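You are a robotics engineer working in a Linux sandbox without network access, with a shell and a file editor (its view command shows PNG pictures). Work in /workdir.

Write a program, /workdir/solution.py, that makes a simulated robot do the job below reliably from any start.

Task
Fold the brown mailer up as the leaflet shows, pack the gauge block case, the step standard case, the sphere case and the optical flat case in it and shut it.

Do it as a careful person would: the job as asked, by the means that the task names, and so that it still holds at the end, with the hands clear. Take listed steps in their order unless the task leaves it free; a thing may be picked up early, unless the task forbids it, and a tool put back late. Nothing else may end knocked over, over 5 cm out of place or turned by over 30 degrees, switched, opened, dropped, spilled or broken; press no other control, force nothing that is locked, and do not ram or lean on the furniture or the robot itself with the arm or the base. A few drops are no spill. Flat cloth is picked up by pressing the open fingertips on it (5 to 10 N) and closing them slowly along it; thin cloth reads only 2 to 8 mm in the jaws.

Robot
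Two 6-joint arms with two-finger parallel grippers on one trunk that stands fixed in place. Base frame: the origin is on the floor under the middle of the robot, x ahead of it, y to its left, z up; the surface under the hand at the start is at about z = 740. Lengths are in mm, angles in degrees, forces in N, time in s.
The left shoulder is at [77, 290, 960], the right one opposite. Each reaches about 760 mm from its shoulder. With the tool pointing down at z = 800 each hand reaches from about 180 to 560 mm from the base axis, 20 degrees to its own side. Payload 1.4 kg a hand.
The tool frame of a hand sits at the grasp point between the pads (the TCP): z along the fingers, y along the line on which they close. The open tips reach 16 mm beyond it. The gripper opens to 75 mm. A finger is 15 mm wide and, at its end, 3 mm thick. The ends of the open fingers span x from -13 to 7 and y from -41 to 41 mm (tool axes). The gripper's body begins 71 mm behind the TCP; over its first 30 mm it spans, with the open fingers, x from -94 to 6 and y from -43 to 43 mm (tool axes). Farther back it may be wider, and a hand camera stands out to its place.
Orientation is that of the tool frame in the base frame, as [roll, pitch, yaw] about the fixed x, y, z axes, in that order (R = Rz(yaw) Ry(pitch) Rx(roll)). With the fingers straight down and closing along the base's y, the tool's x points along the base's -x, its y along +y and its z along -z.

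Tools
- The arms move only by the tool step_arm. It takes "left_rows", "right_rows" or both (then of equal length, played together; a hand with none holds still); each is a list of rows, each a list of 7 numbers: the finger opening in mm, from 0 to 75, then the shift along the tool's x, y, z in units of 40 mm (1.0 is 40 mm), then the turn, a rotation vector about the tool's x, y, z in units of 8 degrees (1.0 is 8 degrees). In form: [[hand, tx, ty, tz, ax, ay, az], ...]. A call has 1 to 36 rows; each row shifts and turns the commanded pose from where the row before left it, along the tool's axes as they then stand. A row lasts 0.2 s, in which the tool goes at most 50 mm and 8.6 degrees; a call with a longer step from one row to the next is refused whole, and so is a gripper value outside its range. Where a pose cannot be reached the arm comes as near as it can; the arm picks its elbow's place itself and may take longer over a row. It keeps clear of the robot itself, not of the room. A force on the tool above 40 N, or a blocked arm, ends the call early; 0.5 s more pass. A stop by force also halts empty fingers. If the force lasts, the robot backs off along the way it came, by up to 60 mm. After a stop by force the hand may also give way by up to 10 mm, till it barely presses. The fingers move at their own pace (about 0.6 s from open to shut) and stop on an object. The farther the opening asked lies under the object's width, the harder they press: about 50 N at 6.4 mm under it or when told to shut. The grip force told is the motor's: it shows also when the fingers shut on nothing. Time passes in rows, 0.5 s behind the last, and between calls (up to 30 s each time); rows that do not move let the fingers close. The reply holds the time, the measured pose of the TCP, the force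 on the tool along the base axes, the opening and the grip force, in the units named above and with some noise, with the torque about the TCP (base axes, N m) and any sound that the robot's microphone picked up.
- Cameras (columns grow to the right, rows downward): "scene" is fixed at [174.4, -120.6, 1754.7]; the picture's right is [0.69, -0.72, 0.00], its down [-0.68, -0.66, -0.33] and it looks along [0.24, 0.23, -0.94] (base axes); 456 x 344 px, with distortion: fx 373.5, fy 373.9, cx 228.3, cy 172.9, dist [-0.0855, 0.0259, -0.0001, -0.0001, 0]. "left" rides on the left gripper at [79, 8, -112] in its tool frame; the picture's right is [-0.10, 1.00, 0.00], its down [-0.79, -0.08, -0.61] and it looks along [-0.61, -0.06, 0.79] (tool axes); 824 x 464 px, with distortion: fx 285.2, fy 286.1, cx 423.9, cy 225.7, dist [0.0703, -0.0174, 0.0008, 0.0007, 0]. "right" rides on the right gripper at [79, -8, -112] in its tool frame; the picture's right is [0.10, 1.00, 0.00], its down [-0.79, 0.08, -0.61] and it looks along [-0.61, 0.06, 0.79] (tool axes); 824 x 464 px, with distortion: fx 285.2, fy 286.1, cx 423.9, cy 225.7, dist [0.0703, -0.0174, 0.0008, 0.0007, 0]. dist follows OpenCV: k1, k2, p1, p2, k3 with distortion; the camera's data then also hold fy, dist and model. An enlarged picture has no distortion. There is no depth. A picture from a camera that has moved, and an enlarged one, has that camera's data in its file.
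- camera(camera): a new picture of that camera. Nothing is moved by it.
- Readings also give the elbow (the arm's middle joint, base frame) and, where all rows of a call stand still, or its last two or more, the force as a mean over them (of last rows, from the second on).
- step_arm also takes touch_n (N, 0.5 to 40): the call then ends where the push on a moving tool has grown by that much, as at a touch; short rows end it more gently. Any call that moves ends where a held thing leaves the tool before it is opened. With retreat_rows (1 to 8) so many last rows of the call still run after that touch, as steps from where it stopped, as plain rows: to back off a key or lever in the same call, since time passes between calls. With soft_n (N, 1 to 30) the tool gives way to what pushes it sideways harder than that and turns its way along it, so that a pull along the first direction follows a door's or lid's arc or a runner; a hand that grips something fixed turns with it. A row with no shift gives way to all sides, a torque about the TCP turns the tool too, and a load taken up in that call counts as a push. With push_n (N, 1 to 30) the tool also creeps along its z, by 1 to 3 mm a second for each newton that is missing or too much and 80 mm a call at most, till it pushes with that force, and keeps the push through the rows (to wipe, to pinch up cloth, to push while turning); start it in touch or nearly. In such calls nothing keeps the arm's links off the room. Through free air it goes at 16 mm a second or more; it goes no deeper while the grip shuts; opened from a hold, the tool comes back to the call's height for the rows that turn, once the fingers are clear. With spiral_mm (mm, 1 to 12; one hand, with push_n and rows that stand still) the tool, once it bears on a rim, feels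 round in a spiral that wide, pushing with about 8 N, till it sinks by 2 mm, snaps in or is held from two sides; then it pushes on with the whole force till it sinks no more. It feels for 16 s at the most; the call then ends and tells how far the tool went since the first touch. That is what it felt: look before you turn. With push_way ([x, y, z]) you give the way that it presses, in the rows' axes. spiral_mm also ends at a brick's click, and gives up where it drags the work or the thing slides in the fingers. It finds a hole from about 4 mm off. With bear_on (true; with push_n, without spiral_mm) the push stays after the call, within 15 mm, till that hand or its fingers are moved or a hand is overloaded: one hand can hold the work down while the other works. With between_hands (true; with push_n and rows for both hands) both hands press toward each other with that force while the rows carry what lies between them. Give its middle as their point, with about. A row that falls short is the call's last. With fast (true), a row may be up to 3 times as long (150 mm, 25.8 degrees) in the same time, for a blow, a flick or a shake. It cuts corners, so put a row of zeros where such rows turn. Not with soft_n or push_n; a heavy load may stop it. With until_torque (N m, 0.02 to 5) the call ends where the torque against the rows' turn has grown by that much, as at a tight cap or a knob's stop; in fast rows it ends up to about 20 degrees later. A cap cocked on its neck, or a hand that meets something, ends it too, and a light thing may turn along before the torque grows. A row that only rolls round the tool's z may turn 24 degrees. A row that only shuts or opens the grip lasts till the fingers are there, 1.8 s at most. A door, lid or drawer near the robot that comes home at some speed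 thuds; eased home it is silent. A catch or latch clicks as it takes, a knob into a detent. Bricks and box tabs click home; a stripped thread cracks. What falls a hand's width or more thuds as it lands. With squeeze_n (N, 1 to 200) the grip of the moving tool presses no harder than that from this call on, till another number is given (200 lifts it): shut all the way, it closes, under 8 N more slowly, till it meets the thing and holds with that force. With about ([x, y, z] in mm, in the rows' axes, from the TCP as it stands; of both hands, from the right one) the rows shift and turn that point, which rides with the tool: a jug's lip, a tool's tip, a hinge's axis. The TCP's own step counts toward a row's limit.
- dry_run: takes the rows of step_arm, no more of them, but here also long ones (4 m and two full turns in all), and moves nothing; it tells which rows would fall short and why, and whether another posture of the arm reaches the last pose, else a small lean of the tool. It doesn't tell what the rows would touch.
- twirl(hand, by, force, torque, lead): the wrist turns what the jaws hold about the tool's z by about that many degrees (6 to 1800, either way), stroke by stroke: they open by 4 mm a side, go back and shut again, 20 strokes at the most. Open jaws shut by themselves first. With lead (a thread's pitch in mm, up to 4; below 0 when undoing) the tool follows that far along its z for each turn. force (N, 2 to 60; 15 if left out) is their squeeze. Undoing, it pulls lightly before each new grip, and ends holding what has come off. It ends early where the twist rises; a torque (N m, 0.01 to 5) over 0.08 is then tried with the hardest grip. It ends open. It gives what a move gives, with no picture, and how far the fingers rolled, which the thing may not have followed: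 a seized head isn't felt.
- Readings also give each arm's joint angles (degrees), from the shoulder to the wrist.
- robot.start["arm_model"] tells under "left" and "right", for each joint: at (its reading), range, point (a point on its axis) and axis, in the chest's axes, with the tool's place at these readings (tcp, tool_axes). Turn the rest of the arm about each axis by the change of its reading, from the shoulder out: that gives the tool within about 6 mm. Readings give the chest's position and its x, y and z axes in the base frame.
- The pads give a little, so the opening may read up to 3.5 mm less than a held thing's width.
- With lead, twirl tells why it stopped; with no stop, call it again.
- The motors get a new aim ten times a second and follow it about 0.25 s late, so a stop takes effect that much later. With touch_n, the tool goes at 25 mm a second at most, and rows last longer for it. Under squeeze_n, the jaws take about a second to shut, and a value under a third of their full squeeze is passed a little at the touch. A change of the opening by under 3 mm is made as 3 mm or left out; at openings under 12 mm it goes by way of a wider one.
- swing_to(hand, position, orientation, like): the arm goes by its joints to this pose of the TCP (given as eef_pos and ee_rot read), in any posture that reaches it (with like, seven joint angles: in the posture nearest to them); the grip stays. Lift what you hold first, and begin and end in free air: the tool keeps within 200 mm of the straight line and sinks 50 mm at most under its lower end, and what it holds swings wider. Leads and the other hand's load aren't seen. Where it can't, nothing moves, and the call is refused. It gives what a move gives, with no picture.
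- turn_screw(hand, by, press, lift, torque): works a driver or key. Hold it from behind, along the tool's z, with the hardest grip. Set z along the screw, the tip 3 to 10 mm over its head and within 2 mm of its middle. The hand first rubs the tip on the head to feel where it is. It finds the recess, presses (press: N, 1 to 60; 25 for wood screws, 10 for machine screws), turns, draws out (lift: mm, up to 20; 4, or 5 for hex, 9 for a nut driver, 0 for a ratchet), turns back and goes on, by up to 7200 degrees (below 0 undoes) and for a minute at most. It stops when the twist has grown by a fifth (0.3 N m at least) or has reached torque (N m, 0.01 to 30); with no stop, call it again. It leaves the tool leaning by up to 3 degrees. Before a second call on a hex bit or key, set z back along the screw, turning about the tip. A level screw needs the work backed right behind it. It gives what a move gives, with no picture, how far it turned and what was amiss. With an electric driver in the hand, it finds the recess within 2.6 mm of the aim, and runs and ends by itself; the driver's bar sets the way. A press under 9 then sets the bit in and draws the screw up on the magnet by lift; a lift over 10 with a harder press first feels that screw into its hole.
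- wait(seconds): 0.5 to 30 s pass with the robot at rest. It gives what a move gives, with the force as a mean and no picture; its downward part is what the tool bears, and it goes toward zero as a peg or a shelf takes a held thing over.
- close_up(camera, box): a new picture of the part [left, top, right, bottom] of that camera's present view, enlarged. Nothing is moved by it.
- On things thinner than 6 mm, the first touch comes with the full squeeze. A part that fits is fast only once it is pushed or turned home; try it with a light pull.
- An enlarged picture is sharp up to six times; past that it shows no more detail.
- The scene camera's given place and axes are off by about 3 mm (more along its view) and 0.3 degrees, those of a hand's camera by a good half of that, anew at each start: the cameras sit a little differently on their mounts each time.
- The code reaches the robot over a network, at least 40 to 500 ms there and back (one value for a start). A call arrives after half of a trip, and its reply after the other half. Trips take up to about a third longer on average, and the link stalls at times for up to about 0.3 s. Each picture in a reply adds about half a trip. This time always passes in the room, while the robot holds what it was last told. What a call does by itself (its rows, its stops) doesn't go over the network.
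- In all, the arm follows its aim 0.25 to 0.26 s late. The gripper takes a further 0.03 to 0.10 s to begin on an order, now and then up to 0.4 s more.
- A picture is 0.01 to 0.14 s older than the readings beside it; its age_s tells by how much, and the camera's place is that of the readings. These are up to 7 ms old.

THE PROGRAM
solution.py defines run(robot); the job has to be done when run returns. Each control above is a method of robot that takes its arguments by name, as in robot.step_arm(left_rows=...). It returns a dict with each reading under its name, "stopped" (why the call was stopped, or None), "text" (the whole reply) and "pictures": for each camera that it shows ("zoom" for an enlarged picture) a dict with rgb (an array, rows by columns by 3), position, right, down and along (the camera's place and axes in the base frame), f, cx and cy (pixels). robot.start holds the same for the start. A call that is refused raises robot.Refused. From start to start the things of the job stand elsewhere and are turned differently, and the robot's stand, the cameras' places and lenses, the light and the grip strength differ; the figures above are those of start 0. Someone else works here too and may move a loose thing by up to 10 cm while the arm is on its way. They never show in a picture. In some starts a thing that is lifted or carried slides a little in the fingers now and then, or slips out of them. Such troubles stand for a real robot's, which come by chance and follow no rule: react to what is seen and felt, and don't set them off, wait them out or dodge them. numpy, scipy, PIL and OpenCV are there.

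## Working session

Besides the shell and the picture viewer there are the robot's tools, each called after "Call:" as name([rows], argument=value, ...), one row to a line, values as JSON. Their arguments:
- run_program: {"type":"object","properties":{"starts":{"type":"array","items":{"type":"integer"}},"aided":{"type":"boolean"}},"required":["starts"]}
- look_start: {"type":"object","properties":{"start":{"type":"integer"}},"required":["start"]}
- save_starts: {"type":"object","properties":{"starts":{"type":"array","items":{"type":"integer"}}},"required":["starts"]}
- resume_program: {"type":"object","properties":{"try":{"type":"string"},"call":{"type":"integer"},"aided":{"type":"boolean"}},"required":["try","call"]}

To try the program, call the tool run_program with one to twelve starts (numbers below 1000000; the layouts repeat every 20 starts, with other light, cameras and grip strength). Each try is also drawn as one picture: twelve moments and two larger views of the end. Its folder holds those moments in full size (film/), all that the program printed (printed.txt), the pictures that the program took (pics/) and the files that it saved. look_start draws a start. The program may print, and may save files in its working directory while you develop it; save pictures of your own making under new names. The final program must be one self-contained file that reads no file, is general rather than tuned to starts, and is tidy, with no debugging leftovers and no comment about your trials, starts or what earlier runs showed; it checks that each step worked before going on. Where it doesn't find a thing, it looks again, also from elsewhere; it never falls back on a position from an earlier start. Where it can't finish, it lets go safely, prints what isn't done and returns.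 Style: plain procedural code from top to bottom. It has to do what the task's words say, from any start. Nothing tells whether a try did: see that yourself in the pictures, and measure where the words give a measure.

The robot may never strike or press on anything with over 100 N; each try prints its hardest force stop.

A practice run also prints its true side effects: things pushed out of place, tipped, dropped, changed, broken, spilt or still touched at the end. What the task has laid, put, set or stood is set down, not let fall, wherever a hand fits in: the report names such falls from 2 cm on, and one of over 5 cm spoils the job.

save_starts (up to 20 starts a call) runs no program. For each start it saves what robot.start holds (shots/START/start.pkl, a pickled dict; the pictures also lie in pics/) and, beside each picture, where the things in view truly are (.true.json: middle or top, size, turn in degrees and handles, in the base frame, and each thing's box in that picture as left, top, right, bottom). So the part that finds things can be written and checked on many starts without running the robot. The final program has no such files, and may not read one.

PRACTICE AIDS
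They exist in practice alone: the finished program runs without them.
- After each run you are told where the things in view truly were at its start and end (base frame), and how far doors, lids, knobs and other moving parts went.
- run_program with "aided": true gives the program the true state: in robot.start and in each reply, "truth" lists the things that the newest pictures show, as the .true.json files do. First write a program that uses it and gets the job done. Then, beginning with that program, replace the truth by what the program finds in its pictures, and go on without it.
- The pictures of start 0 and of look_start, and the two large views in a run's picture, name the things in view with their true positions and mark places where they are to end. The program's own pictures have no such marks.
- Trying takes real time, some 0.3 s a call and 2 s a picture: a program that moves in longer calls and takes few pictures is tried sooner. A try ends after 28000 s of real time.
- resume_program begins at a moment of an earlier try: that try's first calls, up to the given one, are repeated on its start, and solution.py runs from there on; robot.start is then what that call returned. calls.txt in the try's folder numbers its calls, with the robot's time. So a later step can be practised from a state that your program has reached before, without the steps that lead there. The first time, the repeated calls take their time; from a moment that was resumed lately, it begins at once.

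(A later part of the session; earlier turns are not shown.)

Call:
run_program(starts=[5], aided=true)

```text
start 5: the program ran to its end; ended at 1 s after 5 calls; force stops 0; side effects: none; picture: runs/002_start5/film.png
truly, at the start (base frame, mm): brown mailer middle [375.0, 67.0, 741.0], turned -94.0 degrees; gauge block case middle [394.0, 355.0, 750.0], turned -175.0 degrees; brown mailer inside top [379.0, 67.0, 743.0], turned -94.0 degrees; step standard case middle [292.0, 260.0, 749.0], turned -97.0 degrees; sphere case middle [601.0, -185.0, 752.0], turned 36.0 degrees; optical flat case middle [516.0, -161.0, 749.0], turned 13.0 degrees; scratched gold lens middle [345.0, -500.0, 750.0], turned -90.0 degrees; blue lens middle [365.0, -420.0, 750.0], turned -90.0 degrees; red stop ring middle [445.0, -420.0, 750.0], turned -90.0 degrees; probe hood middle [535.0, -420.0, 772.0], turned -90.0 degrees; brown mailer left front ear middle [302.0, 182.0, 741.0], turned to -0.0 degrees (shut 90.0, open 0.0); brown mailer left outer wall middle [384.0, 184.0, 741.0], turned to -0.0 degrees (shut 90.0, open 0.0); brown mailer front wall middle [293.0, 73.0, 741.0], turned to 0.0 degrees (shut 90.0, open 0.0); brown mailer left wall top middle [386.0, 217.0, 741.0], turned to 0.0 degrees (shut 90.0, open 0.0); brown mailer left inner wall middle [389.0, 248.0, 741.0], turned to 0.0 degrees (shut 90.0, open 0.0); brown mailer left back ear middle [465.0, 169.0, 741.0], turned to 0.0 degrees (shut 90.0, open 0.0)
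truly, at the end (base frame, mm): brown mailer middle [375.0, 67.0, 741.0], turned -94.0 degrees; gauge block case middle [394.0, 355.0, 750.0], turned -175.0 degrees; brown mailer inside top [379.0, 67.0, 743.0], turned -94.0 degrees; step standard case middle [292.0, 260.0, 749.0], turned -97.0 degrees; sphere case middle [601.0, -185.0, 752.0], turned 36.0 degrees; optical flat case middle [516.0, -161.0, 749.0], turned 13.0 degrees; scratched gold lens middle [345.0, -500.0, 750.0], turned -90.0 degrees; blue lens middle [365.0, -420.0, 750.0], turned -90.0 degrees; red stop ring middle [445.0, -420.0, 750.0], turned -90.0 degrees; probe hood middle [535.0, -420.0, 772.0], turned -90.0 degrees; brown mailer left front ear middle [302.0, 182.0, 741.0], turned to -0.0 degrees (shut 90.0, open 0.0); brown mailer left outer wall middle [384.0, 184.0, 741.0], turned to -0.0 degrees (shut 90.0, open 0.0); brown mailer front wall middle [293.0, 73.0, 741.0], turned to 0.0 degrees (shut 90.0, open 0.0); brown mailer left wall top middle [386.0, 217.0, 741.0], turned to 0.0 degrees (shut 90.0, open 0.0); brown mailer left inner wall middle [389.0, 248.0, 741.0], turned to 0.0 degrees (shut 90.0, open 0.0); brown mailer left back ear middle [465.0, 169.0, 741.0], turned to 0.0 degrees (shut 90.0, open 0.0)
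truly, parts that move: brown mailer left front ear turns from 90 (shut) to 0 (open) degrees: -0 at the start, -0 to -0 on the way, -0 at the end; brown mailer left outer wall turns from 90 (shut) to 0 (open) degrees: -0 at the start, -0 to -0 on the way, -0 at the end; brown mailer front wall turns from 90 (shut) to 0 (open) degrees: 0 at the start, 0 to 0 on the way, 0 at the end; brown mailer left wall top turns from 90 (shut) to 0 (open) degrees: 0 at the start, 0 to 0 on the way, 0 at the end; brown mailer left inner wall turns from 90 (shut) to 0 (open) degrees: 0 at the start, 0 to 0 on the way, 0 at the end; brown mailer left back ear turns from 90 (shut) to 0 (open) degrees: 0 at the start, 0 to 0 on the way, 0 at the end
_z': [740.0, 743.0]}
{'name': 'gauge block case', 'centre': [394.0, 355.0, 750.0], 'size': [58.0, 36.0, 20.0], 'yaw': -175.0, 'tilt': 0, 'foot_top_z': [740.0, 760.0]}
{'name': 'brown mailer inside', 'top': [379.0, 67.0, 743.0], 'size': [132.0, 81.0], 'yaw': -94.0}
{'name': 'step standard case', 'centre': [292.0, 260.0, 749.0], 'size': [50.0, 36.0, 18.0], 'yaw': -97.0, 'tilt': 0, 'foot_top_z': [740.0, 758.0]}
{'name': 'sphere case', 'centre': [601.0, -185.0, 752.0], 'size': [36.0, 36.0, 24.0], 'yaw': 36.0, 'tilt': 0, 'foot_top_z': [740.0, 764.0]}
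{'name': 'optical flat case', 'centre': [516.0, -161.0, 749.0], 'size': [42.0, 36.0, 18.0], 'yaw': 13.0, 'tilt': 0, 'foot_top_z': [740.0, 758.0]}
{'name': 'scratched gold lens', 'centre': [345.0, -500.0, 750.0], 'size': [30.0, 30.0, 21.0], 'yaw': -90.0, 'tilt': 0, 'foot_top_z': [740.0, 761.0]}
{'name': 'blue lens', 'centre': [365.0, -420.0, 750.0], 'size': [30.0, 30.0, 21.0], 'yaw': -90.0, 'tilt': 0, 'foot_top_z': [740.0, 761.0]}
{'name': 'red stop ring', 'centre': [445.0, -420.0, 750.0], 'size': [30.0, 30.0, 21.0], 'yaw': -90.0, 'tilt': 0, 'foot_top_z': [740.0, 761.0]}
{'name': 'probe hood', 'centre': [535.0, -420.0, 772.0], 'size': [44.0, 44.0, 65.0], 'yaw': -90.0, 'tilt': 0, 'foot_top_z': [740.0, 805.0]}
{'name': 'brown mailer left front ear', 'centre': [302.0, 182.0, 741.0], 'handles': [[307.0, 200.0, 741.0]], 'moves': 'turns', 'axis': [1.0, -0.08, 0.0], 'pivot': [298.0, 158.0, 741.0], 'now': -0.0, 'shut_open': [90.0, 0.0]}
{'name': 'brown mailer left outer wall', 'centre': [384.0, 184.0, 741.0], 'moves': 'turns', 'axis': [1.0, -0.08, 0.0], 'pivot': [382.0, 155.0, 741.0], 'now': -0.0, 'shut_open': [90.0, 0.0]}
{'name': 'brown mailer front wall', 'centre': [293.0, 73.0, 741.0], 'moves': 'turns', 'axis': [0.08, 1.0, 0.0], 'pivot': [321.0, 71.0, 741.0], 'now': 0.0, 'shut_open': [90.0, 0.0]}
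{'name': 'brown mailer left wall top', 'centre': [386.0, 217.0, 741.0], 'moves': 'turns', 'axis': [1.0, -0.08, 0.0], 'pivot': [386.0, 213.0, 741.0], 'now': 0.0, 'shut_open': [90.0, 0.0]}
{'name': 'brown mailer left inner wall', 'centre': [389.0, 248.0, 741.0], 'handles': [[391.0, 269.0, 741.0]], 'moves': 'turns', 'axis': [1.0, -0.08, 0.0], 'pivot': [387.0, 220.0, 741.0], 'now': 0.0, 'shut_open': [90.0, 0.0]}
{'name': 'brown mailer left back ear', 'centre': [465.0, 169.0, 741.0], 'handles': [[462.0, 188.0, 741.0]], 'moves': 'turns', 'axis': [1.0, -0.08, 0.0], 'pivot': [465.0, 145.0, 741.0], 'now': 0.0, 'shut_open': [90.0, 0.0]}
```

```bash
cd /workdir; ls -R runs/002_start5; head -c 2500 runs/002_start5/printed.txt; cat runs/002_start5/calls.txt
```

```text
runs/002_start5:
calls.txt
film
film.png
pics
printed.txt
solution.py

runs/002_start5/film:
00_0s.png
01_0s.png
02_0s.png
03_0s.png
04_0s.png
05_0s.png
06_1s.png
07_1s.png
08_1s.png
09_1s.png
10_1s.png
11_1s.png

runs/002_start5/pics:
000_left.json
000_left.png
000_right.json
000_right.png
000_scene.json
000_scene.png
001_zoom.json
001_zoom.png
002_zoom.json
002_zoom.png
003_zoom.json
003_zoom.png
004_zoom.json
004_zoom.png
005_zoom.json
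005_zoom.png
['Refused', 'start']
{'position': array([ 135.8,  -73.8, 1795.1]), 'right': array([-0.0317, -0.9995,  0.    ]), 'down': array([-0.9716,  0.0308, -0.2345]), 'along': array([ 0.2344, -0.0074, -0.9721]), 'f': 1831.6, 'cx': 705.3, 'cy': 1008.1, 'age_s': 0.075, 'rgb': (347, 456, 3)} 5.64 times; it has an f, cx and cy of its own
{'position': array([ 135.8,  -73.8, 1795.1]), 'right': array([-0.0317, -0.9995,  0.    ]), 'down': array([-0.9716,  0.0308, -0.2345]), 'along': array([ 0.2344, -0.0074, -0.9721]), 'f': 1873.2, 'cx': 300.8, 'cy': 1022.1, 'age_s': 0.114, 'rgb': (347, 456, 3)} 5.77 times; it has an f, cx and cy of its own
{'position': array([ 135.8,  -73.8, 1795.1]), 'right': array([-0.0317, -0.9995,  0.    ]), 'down': array([-0.9716,  0.0308, -0.2345]), 'along': array([ 0.2344, -0.0074, -0.9721]), 'f': 1875.9, 'cx': 713.6, 'cy': 816.8, 'age_s': 0.096, 'rgb': (347, 456, 3)} 5.78 times; it has an f, cx and cy of its own
{'position': array([ 135.8,  -73.8, 1795.1]), 'right': array([-0.0317, -0.9995,  0.    ]), 'down': array([-0.9716,  0.0308, -0.2345]), 'along': array([ 0.2344, -0.0074, -0.9721]), 'f': 1911.3, 'cx': 301.5, 'cy': 825.2, 'age_s': 0.068, 'rgb': (347, 456, 3)} 5.89 times; it has an f, cx and cy of its own
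{'position': array([ 135.8,  -73.8, 1795.1]), 'right': array([-0.0317, -0.9995,  0.    ]), 'down': array([-0.9716,  0.0308, -0.2345]), 'along': array([ 0.2344, -0.0074, -0.9721]), 'f': 899.3, 'cx': 478.9, 'cy': 224.3, 'age_s': 0.117, 'rgb': (347, 456, 3)} 2.77 times; it has an f, cx and cy of its own
{'name': 'brown mailer', 'centre': [375.0, 67.0, 741.0], 'size': [176.0, 108.0, 3.0], 'yaw': -94.0, 'tilt': 0, 'foot_top_z': [740.0, 743.0]}
{'name': 'gauge block case', 'centre': [394.0, 355.0, 750.0], 'size': [58.0, 36.0, 20.0], 'yaw': -175.0, 'tilt': 0, 'foot_top_z': [740.0, 760.0]}
{'name': 'brown mailer inside', 'top': [379.0, 67.0, 743.0], 'size': [132.0, 81.0], 'yaw': -94.0}
{'name': 'step standard case', 'centre': [292.0, 260.0, 749.0], 'size': [50.0, 36.0, 18.0], 'yaw': -97.0, 'tilt': 0, 'foot_top_z': [740.0, 758.0]}
{'name': 'sphere case', 'centre': [601.0, -185.0, 752.0], 'size': [36.0, 36.0, 24.0], 'yaw': 36.0, 'tilt': 0, 'foot_top_z': [740.0, 764.0]}
{'name': 'optical flat case', 'centre': [516.0, -161.0, 749.0], 'size': [42.0, 36.0, 18.0], 'yaw': 13.0, 'tilt': 0, 'foot_top_z': [740.0, 758.0]}
{'name': 'scratched gold lens', 'centre': [345.0, -500.0, 750.0], 'size': [30.0, 30.0, 21.0], 'yaw': -90.0, 'tilt': 0, 'foot_top_z': [740.0, 761.1 0.2 s close_up
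2 0.4 s close_up
3 0.7 s close_up
4 0.9 s close_up
5 1.1 s close_up
```

```bash
cd /workdir; python3 -c "
from PIL import Image
im=Image.new('RGB',(456*2,347*2))
for i in range(4):
    im.paste(Image.open(f'runs/002_start5/pics/00{i+1}_zoom.png'),((i%2)*456,(i//2)*347))
im=im.resize((456*4,347*4),Image.LANCZOS)
from PIL import ImageOps
ImageOps.autocontrast(im).save('pics/leaflet.png')
"
```

```text
(no output)
```

View /workdir/pics/leaflet.png

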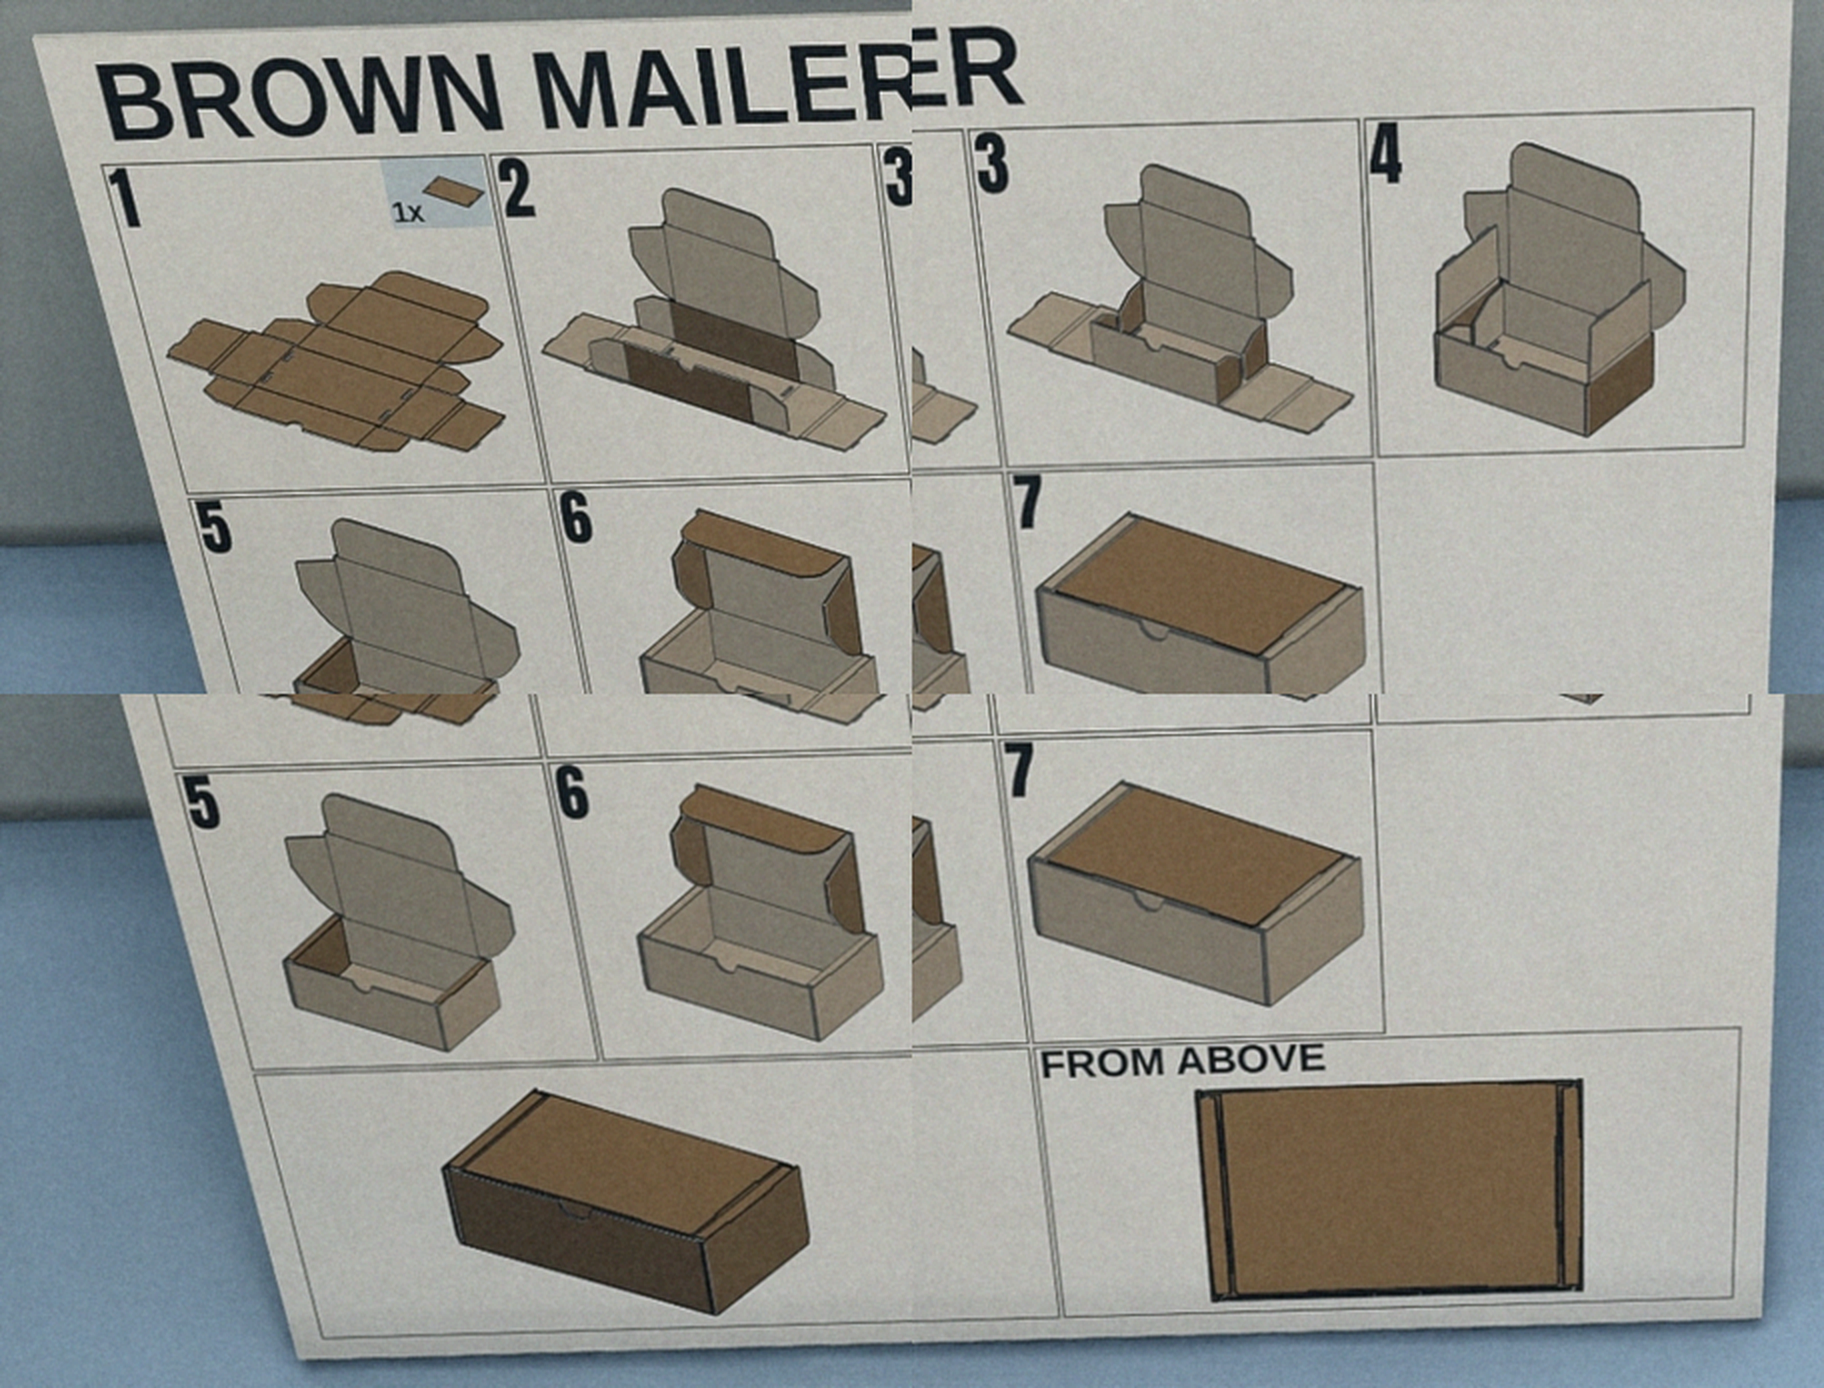

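```bash
cd /workdir; pip list 2>/dev/null | head -50; which gcc g++ cc clang; cat > solution.py <<'EOF'
import numpy as np, time
def show(tag,r):
    print(tag, r['t'], r['stopped'], list(r.get('pictures',{}).keys()))
    for h in ('left','right'):
        if h+'_eef_pos' in r: print('   ',h, r[h+'_eef_pos'], r[h+'_ee_rot'], r[h+'_force'], r[h+'_opening'])
def run(robot):
    show('start',robot.start)
    t=time.time()
    r=robot.step_arm(left_rows=[[75,-1,0,0,0,0,0]])
    print(r['text']); print(r.keys()); print(time.time()-t)
    show('a',r)
    for i in range(3):
        r=robot.step_arm(left_rows=[[75,0,0,0,0,0,0]]); show('zero',r)
    r=robot.wait(seconds=1); show('wait',r); print(r['text'])
    for i in range(3):
        r=robot.step_arm(left_rows=[[75,0,0,0.5,0,0,0]]); show('down20',r)
    for i in range(5):
        r=robot.step_arm(left_rows=[[75,0,0,0.025,0,0,0]]); show('down1',r)
    for i in range(8):
        r=robot.step_arm(left_rows=[[75,0,0,-0.025,0,0,0]]); show('up1',r)
    for i in range(8):
        r=robot.step_arm(left_rows=[[75,0,0.025,0,0,0,0]]); show('y1',r)
    for i in range(8):
        r=robot.step_arm(left_rows=[[75,0.025,0,0,0,0,0]]); show('x1',r)
    r=robot.dry_run(left_rows=[[75,0,0,0,0,10,0]]); print(r)
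    t=time.time()
    r=robot.camera(camera='left'); print(r.keys(), r['text'],time.time()-t)
EOF
```

```text
which: no gcc in (/usr/local/sbin:/usr/local/bin:/usr/sbin:/usr/bin:/sbin:/bin)
which: no g++ in (/usr/local/sbin:/usr/local/bin:/usr/sbin:/usr/bin:/sbin:/bin)
which: no cc in (/usr/local/sbin:/usr/local/bin:/usr/sbin:/usr/bin:/sbin:/bin)
which: no clang in (/usr/local/sbin:/usr/local/bin:/usr/sbin:/usr/bin:/sbin:/bin)
```

Call:
run_program(starts=[0])

```text
start 0: the program ran to its end; ended at 39 s after 39 calls; force stops 0; side effects: none; picture: runs/003_start0/film.png
truly, at the start (base frame, mm): brown mailer middle [403.0, 18.0, 741.0], turned -92.0 degrees; gauge block case middle [297.0, 298.0, 750.0], turned -86.0 degrees; brown mailer inside top [407.0, 18.0, 743.0], turned -92.0 degrees; step standard case middle [411.0, 315.0, 749.0], turned 153.0 degrees; sphere case middle [566.0, -237.0, 752.0], turned 96.0 degrees; optical flat case middle [372.0, -298.0, 749.0], turned -82.0 degrees; brown mailer right front ear middle [317.0, -87.0, 741.0], turned to -0.0 degrees (shut 90.0, open 0.0); brown mailer right wall top middle [397.0, -132.0, 741.0], turned to 0.0 degrees (shut 90.0, open 0.0); brown mailer right inner wall middle [395.0, -163.0, 741.0], turned to 0.0 degrees (shut 90.0, open 0.0); brown mailer right outer wall middle [398.0, -99.0, 741.0], turned to -0.0 degrees (shut 90.0, open 0.0); brown mailer left front ear middle [326.0, 130.0, 741.0], turned to -0.0 degrees (shut 90.0, open 0.0); brown mailer front wall middle [321.0, 22.0, 741.0], turned to 0.0 degrees (shut 90.0, open 0.0); brown mailer left outer wall middle [408.0, 136.0, 741.0], turned to -0.0 degrees (shut 90.0, open 0.0); brown mailer left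 wall top middle [410.0, 168.0, 741.0], turned to 0.0 degrees (shut 90.0, open 0.0); brown mailer left inner wall middle [411.0, 200.0, 741.0], turned to 0.0 degrees (shut 90.0, open 0.0); brown mailer right back ear middle [480.0, -94.0, 741.0], turned to 0.0 degrees (shut 90.0, open 0.0)
truly, at the end (base frame, mm): brown mailer middle [403.0, 18.0, 741.0], turned -92.0 degrees; gauge block case middle [297.0, 298.0, 750.0], turned -86.0 degrees; brown mailer inside top [407.0, 18.0, 743.0], turned -92.0 degrees; step standard case middle [411.0, 315.0, 749.0], turned 153.0 degrees; sphere case middle [566.0, -237.0, 752.0], turned 96.0 degrees; optical flat case middle [372.0, -298.0, 749.0], turned -82.0 degrees; brown mailer left front ear middle [326.0, 130.0, 741.0], turned to -0.0 degrees (shut 90.0, open 0.0); brown mailer left outer wall middle [408.0, 136.0, 741.0], turned to -0.0 degrees (shut 90.0, open 0.0); brown mailer left wall top middle [410.0, 168.0, 741.0], turned to 0.0 degrees (shut 90.0, open 0.0); brown mailer left inner wall middle [411.0, 200.0, 741.0], turned to 0.0 degrees (shut 90.0, open 0.0); brown mailer front wall middle [321.0, 22.0, 741.0], turned to 0.0 degrees (shut 90.0, open 0.0); brown mailer right front ear middle [317.0, -87.0, 741.0], turned to -0.0 degrees (shut 90.0, open 0.0); brown mailer left back ear middle [489.0, 123.0, 741.0], turned to 0.0 degrees (shut 90.0, open 0.0); brown mailer right wall top middle [397.0, -132.0, 741.0], turned to 0.0 degrees (shut 90.0, open 0.0); brown mailer right inner wall middle [395.0, -163.0, 741.0], turned to 0.0 degrees (shut 90.0, open 0.0); brown mailer right outer wall middle [398.0, -99.0, 741.0], turned to -0.0 degrees (shut 90.0, open 0.0)
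truly, parts that move: brown mailer right front ear turns from 90 (shut) to 0 (open) degrees: -0 at the start, -0 to -0 on the way, -0 at the end; brown mailer right wall top turns from 90 (shut) to 0 (open) degrees: 0 at the start, 0 to 0 on the way, 0 at the end; brown mailer right inner wall turns from 90 (shut) to 0 (open) degrees: 0 at the start, 0 to 0 on the way, 0 at the end; brown mailer right outer wall turns from 90 (shut) to 0 (open) degrees: -0 at the start, -0 to -0 on the way, -0 at the end; brown mailer left front ear turns from 90 (shut) to 0 (open) degrees: -0 at the start, -0 to -0 on the way, -0 at the end; brown mailer front wall turns from 90 (shut) to 0 (open) degrees: 0 at the start, 0 to 0 on the way, 0 at the end; brown mailer left outer wall turns from 90 (shut) to 0 (open) degrees: -0 at the start, -0 to -0 on the way, -0 at the end; brown mailer left wall top turns from 90 (shut) to 0 (open) degrees: 0 at the start, 0 to 0 on the way, 0 at the end
, -0.2, 179.8] [0.4, -0.5, 0.6] 75.0
y1 26.8 None []
    left [346.9, 133.0, 945.3] [179.8, -0.6, 179.9] [0.7, 0.2, 0.7] 75.0
    right [306.9, -132.6, 982.3] [179.9, -0.2, 179.8] [0.3, 0.9, 0.8] 75.0
y1 27.9 None []
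    left [346.5, 134.1, 944.2] [179.7, -0.9, 179.8] [-1.2, 0.6, -0.9] 75.0
    right [306.9, -132.7, 982.3] [179.9, -0.2, 179.8] [0.5, -0.3, 0.8] 75.0
y1 28.8 None []
    left [346.3, 134.4, 944.7] [179.8, -0.7, 179.7] [2.9, -1.0, 0.5] 75.0
    right [306.9, -132.6, 982.3] [179.9, -0.2, 179.8] [-0.5, 0.0, -0.5] 75.0
y1 30.1 None []
    left [345.9, 135.8, 944.0] [179.7, -0.9, 179.8] [-0.6, -0.5, 1.4] 75.0
    right [306.9, -132.6, 982.3] [179.9, -0.2, 179.8] [0.1, -0.5, 0.1] 75.0
x1 31.0 None []
    left [345.1, 136.2, 944.6] [179.8, -0.8, 179.8] [0.4, 0.3, 0.5] 75.0
    right [306.9, -132.6, 982.3] [179.9, -0.2, 179.8] [-0.2, 0.6, 0.0] 75.0
x1 32.1 None []
    left [345.0, 136.0, 944.6] [179.7, -0.8, 179.8] [1.0, -0.6, -0.3] 75.0
    right [306.9, -132.6, 982.3] [179.9, -0.2, 179.8] [-0.7, 0.0, -0.2] 75.0
x1 33.0 None []
    left [343.6, 136.5, 944.8] [179.8, -0.8, 179.8] [0.5, -0.9, 1.1] 75.0
    right [306.9, -132.6, 982.3] [179.9, -0.2, 179.8] [0.4, 0.0, -0.5] 75.0
x1 34.0 None []
    left [342.5, 135.9, 945.7] [179.8, -0.7, 179.6] [0.9, -0.8, -0.2] 75.0
    right [306.9, -132.6, 982.3] [179.9, -0.2, 179.8] [-0.4, 1.0, -0.2] 75.0
x1 35.0 None []
    left [341.6, 136.8, 945.5] [179.8, -0.8, 179.7] [1.2, -0.5, 0.0] 75.0
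    right [306.9, -132.6, 982.3] [179.9, -0.2, 179.8] [-0.4, -0.2, 0.1] 75.0
x1 36.0 None []
    left [341.8, 137.1, 945.2] [179.8, -0.8, 179.7] [0.5, -0.5, 0.0] 75.0
    right [306.9, -132.6, 982.3] [179.9, -0.2, 179.8] [1.1, -0.4, 0.6] 75.0
x1 37.0 None []
    left [339.9, 137.1, 944.9] [179.8, -0.8, 179.7] [0.8, 0.6, -0.3] 75.0
    right [306.9, -132.6, 982.3] [179.9, -0.2, 179.8] [0.0, -0.5, -0.1] 75.0
x1 38.0 None []
    left [338.1, 137.5, 944.9] [179.8, -0.8, 179.7] [0.6, -0.4, 0.6] 75.0
    right [306.9, -132.6, 982.3] [179.9, -0.2, 179.8] [0.3, -0.1, 0.2] 75.0
{'stopped': None, 'text': 'left hand would fall short: row 1 (row 1: joint 4 at its end (1 is at the shoulder); short by 2.0 mm and 64.0 degrees; no clear posture reaches the last pose from here)', 'left hand would fall short': 'row 1 (row 1: joint 4 at its end (1 is at the shoulder); short by 2.0 mm and 64.0 degrees; no clear posture reaches the last pose from here)', 'pictures': {}}
dict_keys(['stopped', 'text', 'taken', 'pictures']) taken 1.2093524932861328
```

```bash
cd /workdir; grep -v "    right" runs/003_start0/printed.txt | head -75; python3 -m pip list 2>/dev/null | head -30; python3 -c "import matplotlib; print(matplotlib.__version__)"
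```

```text
start 0.0 None ['scene', 'right', 'left']
    left [306.6, 128.7, 1003.3] [180.0, -0.5, 179.8] [0.5, 0.4, 0.6] 75.0
t: 0.9
left_eef_pos: [344.3, 129.6, 1001.9]
left_ee_rot: [179.9, -0.5, 179.9]
left_force: [-2.1, 0.9, -1.7]
left_torque: [-0.01, -0.03, 0.05]
left_opening: 75.0
left_gripper_force: 0.0
left_joint angles: [27.3, 22.9, 0.0, 72.1, 85.5, 89.8, 27.2]
left_elbow: [169.1, 244.0, 1203.1]
right_eef_pos: [306.9, -132.6, 982.3]
right_ee_rot: [179.9, -0.2, 179.8]
right_force: [-0.1, 0.1, 0.6]
right_torque: [0.01, 0.01, -0.01]
right_opening: 75.0
right_gripper_force: 0.0
right_joint angles: [29.8, 14.0, 0.0, 88.3, 77.8, 89.8, 30.0]
right_elbow: [132.9, -257.8, 1215.8]
left joints allow a turn about the tool's z of: [150.0, -90.0]
chest position: [-0.0, 0.1, 959.9]
chest axes: [[1.0, 0.0, 0.0], [0.0, 1.0, 0.0], [0.0, 0.0, 1.0]]
dict_keys(['stopped', 'text', 't', 'left_eef_pos', 'left_ee_rot', 'left_force', 'left_torque', 'left_opening', 'left_gripper_force', 'left_joint angles', 'left_elbow', 'right_eef_pos', 'right_ee_rot', 'right_force', 'right_torque', 'right_opening', 'right_gripper_force', 'right_joint angles', 'right_elbow', "left joints allow a turn about the tool's z of", 'chest position', 'chest axes', 'pictures'])
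0.6453578472137451
a 0.9 None []
    left [344.3, 129.6, 1001.9] [179.9, -0.5, 179.9] [-2.1, 0.9, -1.7] 75.0
zero 1.9 None []
    left [344.6, 129.3, 1001.9] [180.0, -0.4, 179.9] [0.0, 0.7, -0.6] 75.0
zero 2.9 None []
    left [344.7, 129.3, 1001.9] [180.0, -0.4, 179.9] [0.6, 1.0, 0.6] 75.0
zero 4.0 None []
    left [344.7, 129.3, 1001.9] [180.0, -0.4, 179.9] [-0.8, 0.5, -0.6] 75.0
wait 5.8 None []
    left [344.7, 129.3, 1002.0] [180.0, -0.4, 179.9] [-0.8, 0.1, -1.3] 75.0
t: 5.8
left_eef_pos: [344.7, 129.3, 1002.0]
left_ee_rot: [180.0, -0.4, 179.9]
left_force: [-0.8, 0.1, -1.3]
left_mean force: [-0.83, 0.32, -0.38]
left_torque: [-0.01, -0.05, 0.02]
left_opening: 75.0
left_gripper_force: 0.0
left_joint angles: [27.3, 22.9, 0.0, 72.1, 85.4, 89.8, 27.3]
left_elbow: [169.1, 244.0, 1203.1]
right_eef_pos: [306.9, -132.6, 982.3]
right_ee_rot: [179.9, -0.2, 179.8]
right_force: [0.0, -0.4, -1.1]
right_mean force: [-0.19, 0.07, 0.07]
right_torque: [0.0, -0.02, 0.01]
right_opening: 75.0
right_gripper_force: 0.1
right_joint angles: [29.8, 14.0, 0.0, 88.3, 77.8, 89.8, 30.0]
right_elbow: [132.9, -257.8, 1215.8]
chest position: [-0.0, 0.1, 959.9]
chest axes: [[1.0, 0.0, 0.0], [0.0, 1.0, 0.0], [0.0, 0.0, 1.0]]
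down20 6.8 None []
    left [345.3, 128.9, 981.3] [179.9, -0.6, 179.9] [1.9, -0.5, 0.5] 75.0
down20 7.7 None []
    left [345.8, 127.8, 962.8] [179.9, -0.5, 179.8] [1.7, -0.2, 0.9] 75.0
down20 8.8 None []
    left [346.1, 127.2, 945.3] [-179.9, -0.2, 179.8] [0.3, -0.7, 0.7] 75.0
down1 9.8 None []
    left [346.6, 127.1, 945.0] [-179.9, -0.2, 179.8] [0.4, -1.5, 0.5] 75.0
down1 10.8 None []
    left [346.0, 127.6, 943.1] [-180.0, -0.3, 179.9] [0.0, 0.3, 0.2] 75.0
down1 11.8 None []
    left [346.0, 127.6, 943.1] [-180.0, -0.3, 179.9] [-0.1, 0.0, 0.6] 75.0
down1 12.8 None []
    left [346.5, 127.5, 942.5] [-179.9, -0.2, 179.9] [0.8, 0.6, 0.7] 75.0
down1 13.7 None []
    left [346.0, 127.8, 941.3] [-180.0, -0.3, 179.9] [-0.9, 0.6, 0.1] 75.0
up1 14.7 None []
    left [346.0, 127.8, 941.2] [-180.0, -0.3, 179.9] [0.2, -0.3, -0.2] 75.0
up1 15.8 None []
    left [346.2, 128.2, 941.3] [-180.0, -0.3, 179.9] [-0.9, 0.2, -0.7] 75.0Traceback (most recent call last):
  File "<string>", line 1, in <module>
    import matplotlib; print(matplotlib.__version__)
    ^^^^^^^^^^^^^^^^^
ModuleNotFoundError: No module named 'matplotlib'
```

```bash
mkdir -p /workdir/dev; cd /workdir; cat > dev/lib0.py <<'EOF'
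import numpy as np, cv2, pickle, time
from scipy.spatial.transform import Rotation as Rot
np.set_printoptions(precision=1,suppress=True,linewidth=200)
HANDS=('left','right')
def unit(v):
    v=np.asarray(v,float); return v/np.linalg.norm(v)
def pose(p,R):
    T=np.eye(4); T[:3,:3]=R; T[:3,3]=p; return T
def rot(axis,deg):
    return Rot.from_rotvec(unit(axis)*np.radians(deg)).as_matrix()
def reading(r,h):
    return pose(r[h+'_eef_pos'],Rot.from_euler('xyz',r[h+'_ee_rot'],degrees=True).as_matrix())
DOWN=np.diag([-1.,1.,-1.])
def down(yaw=0,pitch=0,roll=0):
    # pitch>0: the fingers point forward (along the yawed +x); roll>0: toward the yawed +y
    return rot([0,0,1],yaw)@rot([1,0,0],roll)@rot([0,1,0],-pitch)@DOWN
def blend(A,B,s):
    rv=Rot.from_matrix(A[:3,:3].T@B[:3,:3]).as_rotvec()
    return pose(A[:3,3]*(1-s)+B[:3,3]*s, A[:3,:3]@Rot.from_rotvec(rv*s).as_matrix())
def gap(A,B):
    return np.linalg.norm(A[:3,3]-B[:3,3]), np.degrees(Rot.from_matrix(A[:3,:3].T@B[:3,:3]).magnitude())
def row(A,B,grip):
    D=np.linalg.inv(A)@B
    return [float(grip)]+[float(x) for x in D[:3,3]/40]+[float(x) for x in np.degrees(Rot.from_matrix(D[:3,:3]).as_rotvec())/8]
class S: pass
def begin(robot):
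    S.robot=robot; S.r=robot.start
    S.cmd={h:reading(S.r,h) for h in HANDS}
    S.grip={h:S.r[h+'_opening'] for h in HANDS}
def move(left=None,right=None,mm=30,deg=7,grip=None,**kw):
    ways={h:(w if isinstance(w,list) else [w]) for h,w in zip(HANDS,(left,right)) if w is not None}
    if grip: S.grip.update(grip)
    n=max(len(w) for w in ways.values())
    steps={h:[] for h in ways}; cur={h:S.cmd[h] for h in ways}
    for i in range(n):
        tg={h:w[min(i,len(w)-1)] for h,w in ways.items()}
        k=max(max(1,int(np.ceil(max(gap(cur[h],tg[h])[0]/mm,gap(cur[h],tg[h])[1]/deg)-1e-6))) for h in ways)
        for h in ways:
            steps[h]+=[blend(cur[h],tg[h],(j+1)/k) for j in range(k)]; cur[h]=tg[h]
    N=len(next(iter(steps.values())))
    for a in range(0,N,36):
        args={}
        for h in ways:
            seq=[S.cmd[h]]+steps[h][a:a+36]
            args[h+'_rows']=[row(A,B,S.grip[h]) for A,B in zip(seq,seq[1:])]
            S.cmd[h]=seq[-1]
        S.r=S.robot.step_arm(**args,**kw)
        if S.r['stopped']:
            print('STOPPED',S.r['stopped'])
            for h in ways: S.cmd[h]=reading(S.r,h)
            break
    return S.r
def show(tag,hands=HANDS):
    r=S.r
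    for h in hands:
        T=reading(r,h)
        print(tag,'t=%.1f'%r['t'],h,T[:3,3],'err',T[:3,3]-S.cmd[h][:3,3],'aerr %.1f'%gap(T,S.cmd[h])[1],'F',r[h+'_force'],'op',r[h+'_opening'])
def snap(cam,box=None):
    r=S.robot.camera(camera=cam) if box is None else S.robot.close_up(camera=cam,box=box)
    if 'truth' in r: S.truth=r['truth']
    return r['pictures'][cam if box is None else 'zoom']
def project(p,X):
    X=np.atleast_2d(np.asarray(X,float))-p['position']
    x=X@p['right']/(X@p['along']); y=X@p['down']/(X@p['along'])
    if 'dist' in p:
        k1,k2,p1,p2,k3=p['dist']; r2=x*x+y*y; g=1+k1*r2+k2*r2*r2+k3*r2**3
        x,y=x*g+2*p1*x*y+p2*(r2+2*x*x), y*g+p1*(r2+2*y*y)+2*p2*x*y
    return np.stack([p['f']*x+p['cx'],p.get('fy',p['f'])*y+p['cy']],-1)
EOF
cat > dev/e1.py <<'EOF'
def run(robot):
    begin(robot)
    move(left=pose([300,380,1000],down(0)),right=pose([300,-380,1000],down(0)))
    show('away')
    sc=snap('scene')
    m=[t for t in S.truth if t['name']=='brown mailer'][0]
    c=np.array(m['centre']); R=rot([0,0,1],m['yaw']+90)
    out=[]
    for u in (-70,40,150,230):
        for v in (-150,0,150):
            q=project(sc,c+R@np.array([u,v,0]))[0]
            out.append(snap('scene',[int(q[0]-38),int(q[1]-29),int(q[0]+38),int(q[1]+29)]))
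    pickle.dump((m,out),open('blank.pkl','wb'))
    # the grippers seen by each other
    move(left=pose([400,20,900],down(0)),right=pose([400,-150,930],down(70)))
    show('look'); snap('right'); snap('left')
    move(left=pose([400,20,900],down(0)),right=pose([400,-150,930],down(70)),grip={'left':0,'right':0})
    move(left=pose([400,20,900],down(0)))
    snap('right'); snap('left')
    move(left=pose([400,20,900],down(-60)))
    snap('right'); snap('left'); snap('scene')
EOF
cat > dev/mk.sh <<'EOF'
#!/bin/bash
cd /workdir; cat "$@" > solution.py; python3 -m py_compile solution.py
EOF
chmod +x dev/mk.sh; dev/mk.sh dev/lib0.py dev/e1.py
```

```text
(no output)
```

Call:
run_program(starts=[3], aided=true)

```text
start 3: the program ran to its end; ended at 12 s after 25 calls; force stops 0; side effects: none; picture: runs/004_start3/film.png
truly, at the start (base frame, mm): brown mailer middle [445.0, 115.0, 741.0], turned -96.0 degrees; gauge block case middle [659.0, 395.0, 750.0], turned -16.0 degrees; brown mailer inside top [449.0, 115.0, 743.0], turned -96.0 degrees; step standard case middle [413.0, 425.0, 749.0], turned -99.0 degrees; sphere case middle [526.0, -109.0, 752.0], turned -178.0 degrees; optical flat case middle [415.0, -254.0, 749.0], turned -116.0 degrees; brown mailer right front ear middle [353.0, 16.0, 741.0], turned to -0.0 degrees (shut 90.0, open 0.0); brown mailer left front ear middle [376.0, 232.0, 741.0], turned to -0.0 degrees (shut 90.0, open 0.0); brown mailer right inner wall middle [426.0, -66.0, 741.0], turned to 0.0 degrees (shut 90.0, open 0.0); brown mailer right wall top middle [429.0, -34.0, 741.0], turned to 0.0 degrees (shut 90.0, open 0.0); brown mailer right outer wall middle [433.0, -2.0, 741.0], turned to -0.0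 degrees (shut 90.0, open 0.0); brown mailer front wall middle [363.0, 124.0, 741.0], turned to 0.0 degrees (shut 90.0, open 0.0); brown mailer left outer wall middle [458.0, 232.0, 741.0], turned to -0.0 degrees (shut 90.0, open 0.0); brown mailer left wall top middle [461.0, 264.0, 741.0], turned to 0.0 degrees (shut 90.0, open 0.0); brown mailer left inner wall middle [465.0, 296.0, 741.0], turned to 0.0 degrees (shut 90.0, open 0.0); brown mailer right back ear middle [515.0, -2.0, 741.0], turned to 0.0 degrees (shut 90.0, open 0.0)
truly, at the end (base frame, mm): brown mailer middle [445.0, 115.0, 741.0], turned -96.0 degrees; gauge block case middle [659.0, 395.0, 750.0], turned -16.0 degrees; brown mailer inside top [449.0, 115.0, 743.0], turned -96.0 degrees; step standard case middle [413.0, 425.0, 749.0], turned -99.0 degrees; sphere case middle [526.0, -109.0, 752.0], turned -178.0 degrees; optical flat case middle [415.0, -254.0, 749.0], turned -116.0 degrees; brown mailer right outer wall middle [433.0, -2.0, 741.0], turned to -0.0 degrees (shut 90.0, open 0.0); brown mailer right front ear middle [353.0, 16.0, 741.0], turned to -0.0 degrees (shut 90.0, open 0.0); brown mailer right wall top middle [429.0, -34.0, 741.0], turned to 0.0 degrees (shut 90.0, open 0.0); brown mailer right inner wall middle [426.0, -66.0, 741.0], turned to 0.0 degrees (shut 90.0, open 0.0); brown mailer front wall middle [363.0, 124.0, 741.0], turned to 0.0 degrees (shut 90.0, open 0.0); brown mailer right back ear middle [515.0, -2.0, 741.0], turned to 0.0 degrees (shut 90.0, open 0.0); brown mailer back wall middle [528.0, 106.0, 741.0], turned to -0.0 degrees (shut 90.0, open 0.0); brown mailer right lid wing middle [599.0, 0.0, 741.0], turned to 0.0 degrees (shut 90.0, open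 0.0); brown mailer left front ear middle [376.0, 232.0, 741.0], turned to -0.0 degrees (shut 90.0, open 0.0); brown mailer left outer wall middle [458.0, 232.0, 741.0], turned to -0.0 degrees (shut 90.0, open 0.0)
truly, parts that move: brown mailer right front ear turns from 90 (shut) to 0 (open) degrees: -0 at the start, -0 to -0 on the way, -0 at the end; brown mailer left front ear turns from 90 (shut) to 0 (open) degrees: -0 at the start, -0 to -0 on the way, -0 at the end; brown mailer right inner wall turns from 90 (shut) to 0 (open) degrees: 0 at the start, 0 to 0 on the way, 0 at the end; brown mailer right wall top turns from 90 (shut) to 0 (open) degrees: 0 at the start, 0 to 0 on the way, 0 at the end; brown mailer right outer wall turns from 90 (shut) to 0 (open) degrees: -0 at the start, -0 to -0 on the way, -0 at the end; brown mailer front wall turns from 90 (shut) to 0 (open) degrees: 0 at the start, 0 to 0 on the way, 0 at the end; brown mailer left outer wall turns from 90 (shut) to 0 (open) degrees: -0 at the start, -0 to -0 on the way, -0 at the end; brown mailer left wall top turns from 90 (shut) to 0 (open) degrees: 0 at the start, 0 to 0 on the way, 0 at the end
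away t=3.0 left [297.9 378.8 999.9] err [-2.1 -1.2 -0.1] aerr 0.6 F [-0.5, -1.1, 0.1] op 75.0
away t=3.0 right [ 300.3 -381.6  998.4] err [ 0.3 -1.6 -1.6] aerr 0.8 F [-1.6, 0.5, -1.2] op 75.0
look t=7.9 left [399.2  26.8 902.6] err [-0.8  6.8  2.6] aerr 0.3 F [-3.7, 2.0, -0.4] op 75.0
look t=7.9 right [ 401.6 -151.9  931.3] err [ 1.6 -1.9  1.3] aerr 0.8 F [-2.6, -2.2, -0.8] op 75.0
```

```bash
cd /workdir; ls runs/004_start3 runs/004_start3/pics; cat > dev/mosaic.py <<'EOF'
import sys; sys.path.insert(0,'dev')
from lib0 import *
m,out=pickle.load(open('runs/004_start3/blank.pkl','rb'))
c=np.array(m['centre']); c[2]=742; R=rot([0,0,1],m['yaw']+90)
k=3
us=np.arange(300,-140,-1/k); vs=np.arange(240,-240,-1/k)
U,V=np.meshgrid(us,vs,indexing='ij')
X=c+np.stack([U,V,0*U],-1).reshape(-1,3)@R.T
acc=np.zeros(U.shape+(3,)); w=np.zeros(U.shape)
for p in out:
    q=project(p,X).reshape(U.shape+(2,)).astype(np.float32)
    im=cv2.remap(p['rgb'],q[...,0],q[...,1],cv2.INTER_CUBIC)
    H,W=p['rgb'].shape[:2]
    ww=np.clip(np.minimum(np.minimum(q[...,0],W-1-q[...,0]),np.minimum(q[...,1],H-1-q[...,1])),0,30)
    acc+=im*ww[...,None]; w+=ww
im=np.clip(acc/np.maximum(w,1e-6)[...,None]*1.6,0,255).astype(np.uint8)
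cv2.imwrite('pics/blank_raw.png',im[...,::-1])
for u in range(-120,300,20):
    y=int((300-u)*k); cv2.line(im,(0,y),(15,y),(255,255,0),1); cv2.putText(im,str(u),(16,y+4),0,0.4,(255,255,0))
for v in range(-220,240,20):
    x=int((240-v)*k); cv2.line(im,(x,0),(x,15),(255,255,0),1); cv2.putText(im,str(v),(x-12,28),0,0.4,(255,255,0))
cv2.imwrite('pics/blank.png',im[...,::-1])
EOF
python3 dev/mosaic.py
```

```text
runs/004_start3:
blank.pkl
calls.txt
film
film.png
pics
printed.txt
solution.py

runs/004_start3/pics:
000_left.json
000_left.png
000_right.json
000_right.png
000_scene.json
000_scene.png
002_scene.json
002_scene.png
003_zoom.json
003_zoom.png
004_zoom.json
004_zoom.png
005_zoom.json
005_zoom.png
006_zoom.json
006_zoom.png
007_zoom.json
007_zoom.png
008_zoom.json
008_zoom.png
009_zoom.json
009_zoom.png
010_zoom.json
010_zoom.png
011_zoom.json
011_zoom.png
012_zoom.json
012_zoom.png
013_zoom.json
013_zoom.png
014_zoom.json
014_zoom.png
016_right.json
016_right.png
017_left.json
017_left.png
021_right.json
021_right.png
022_left.json
022_left.png
024_right.json
024_right.png
025_left.json
025_left.png
026_scene.json
026_scene.png
```

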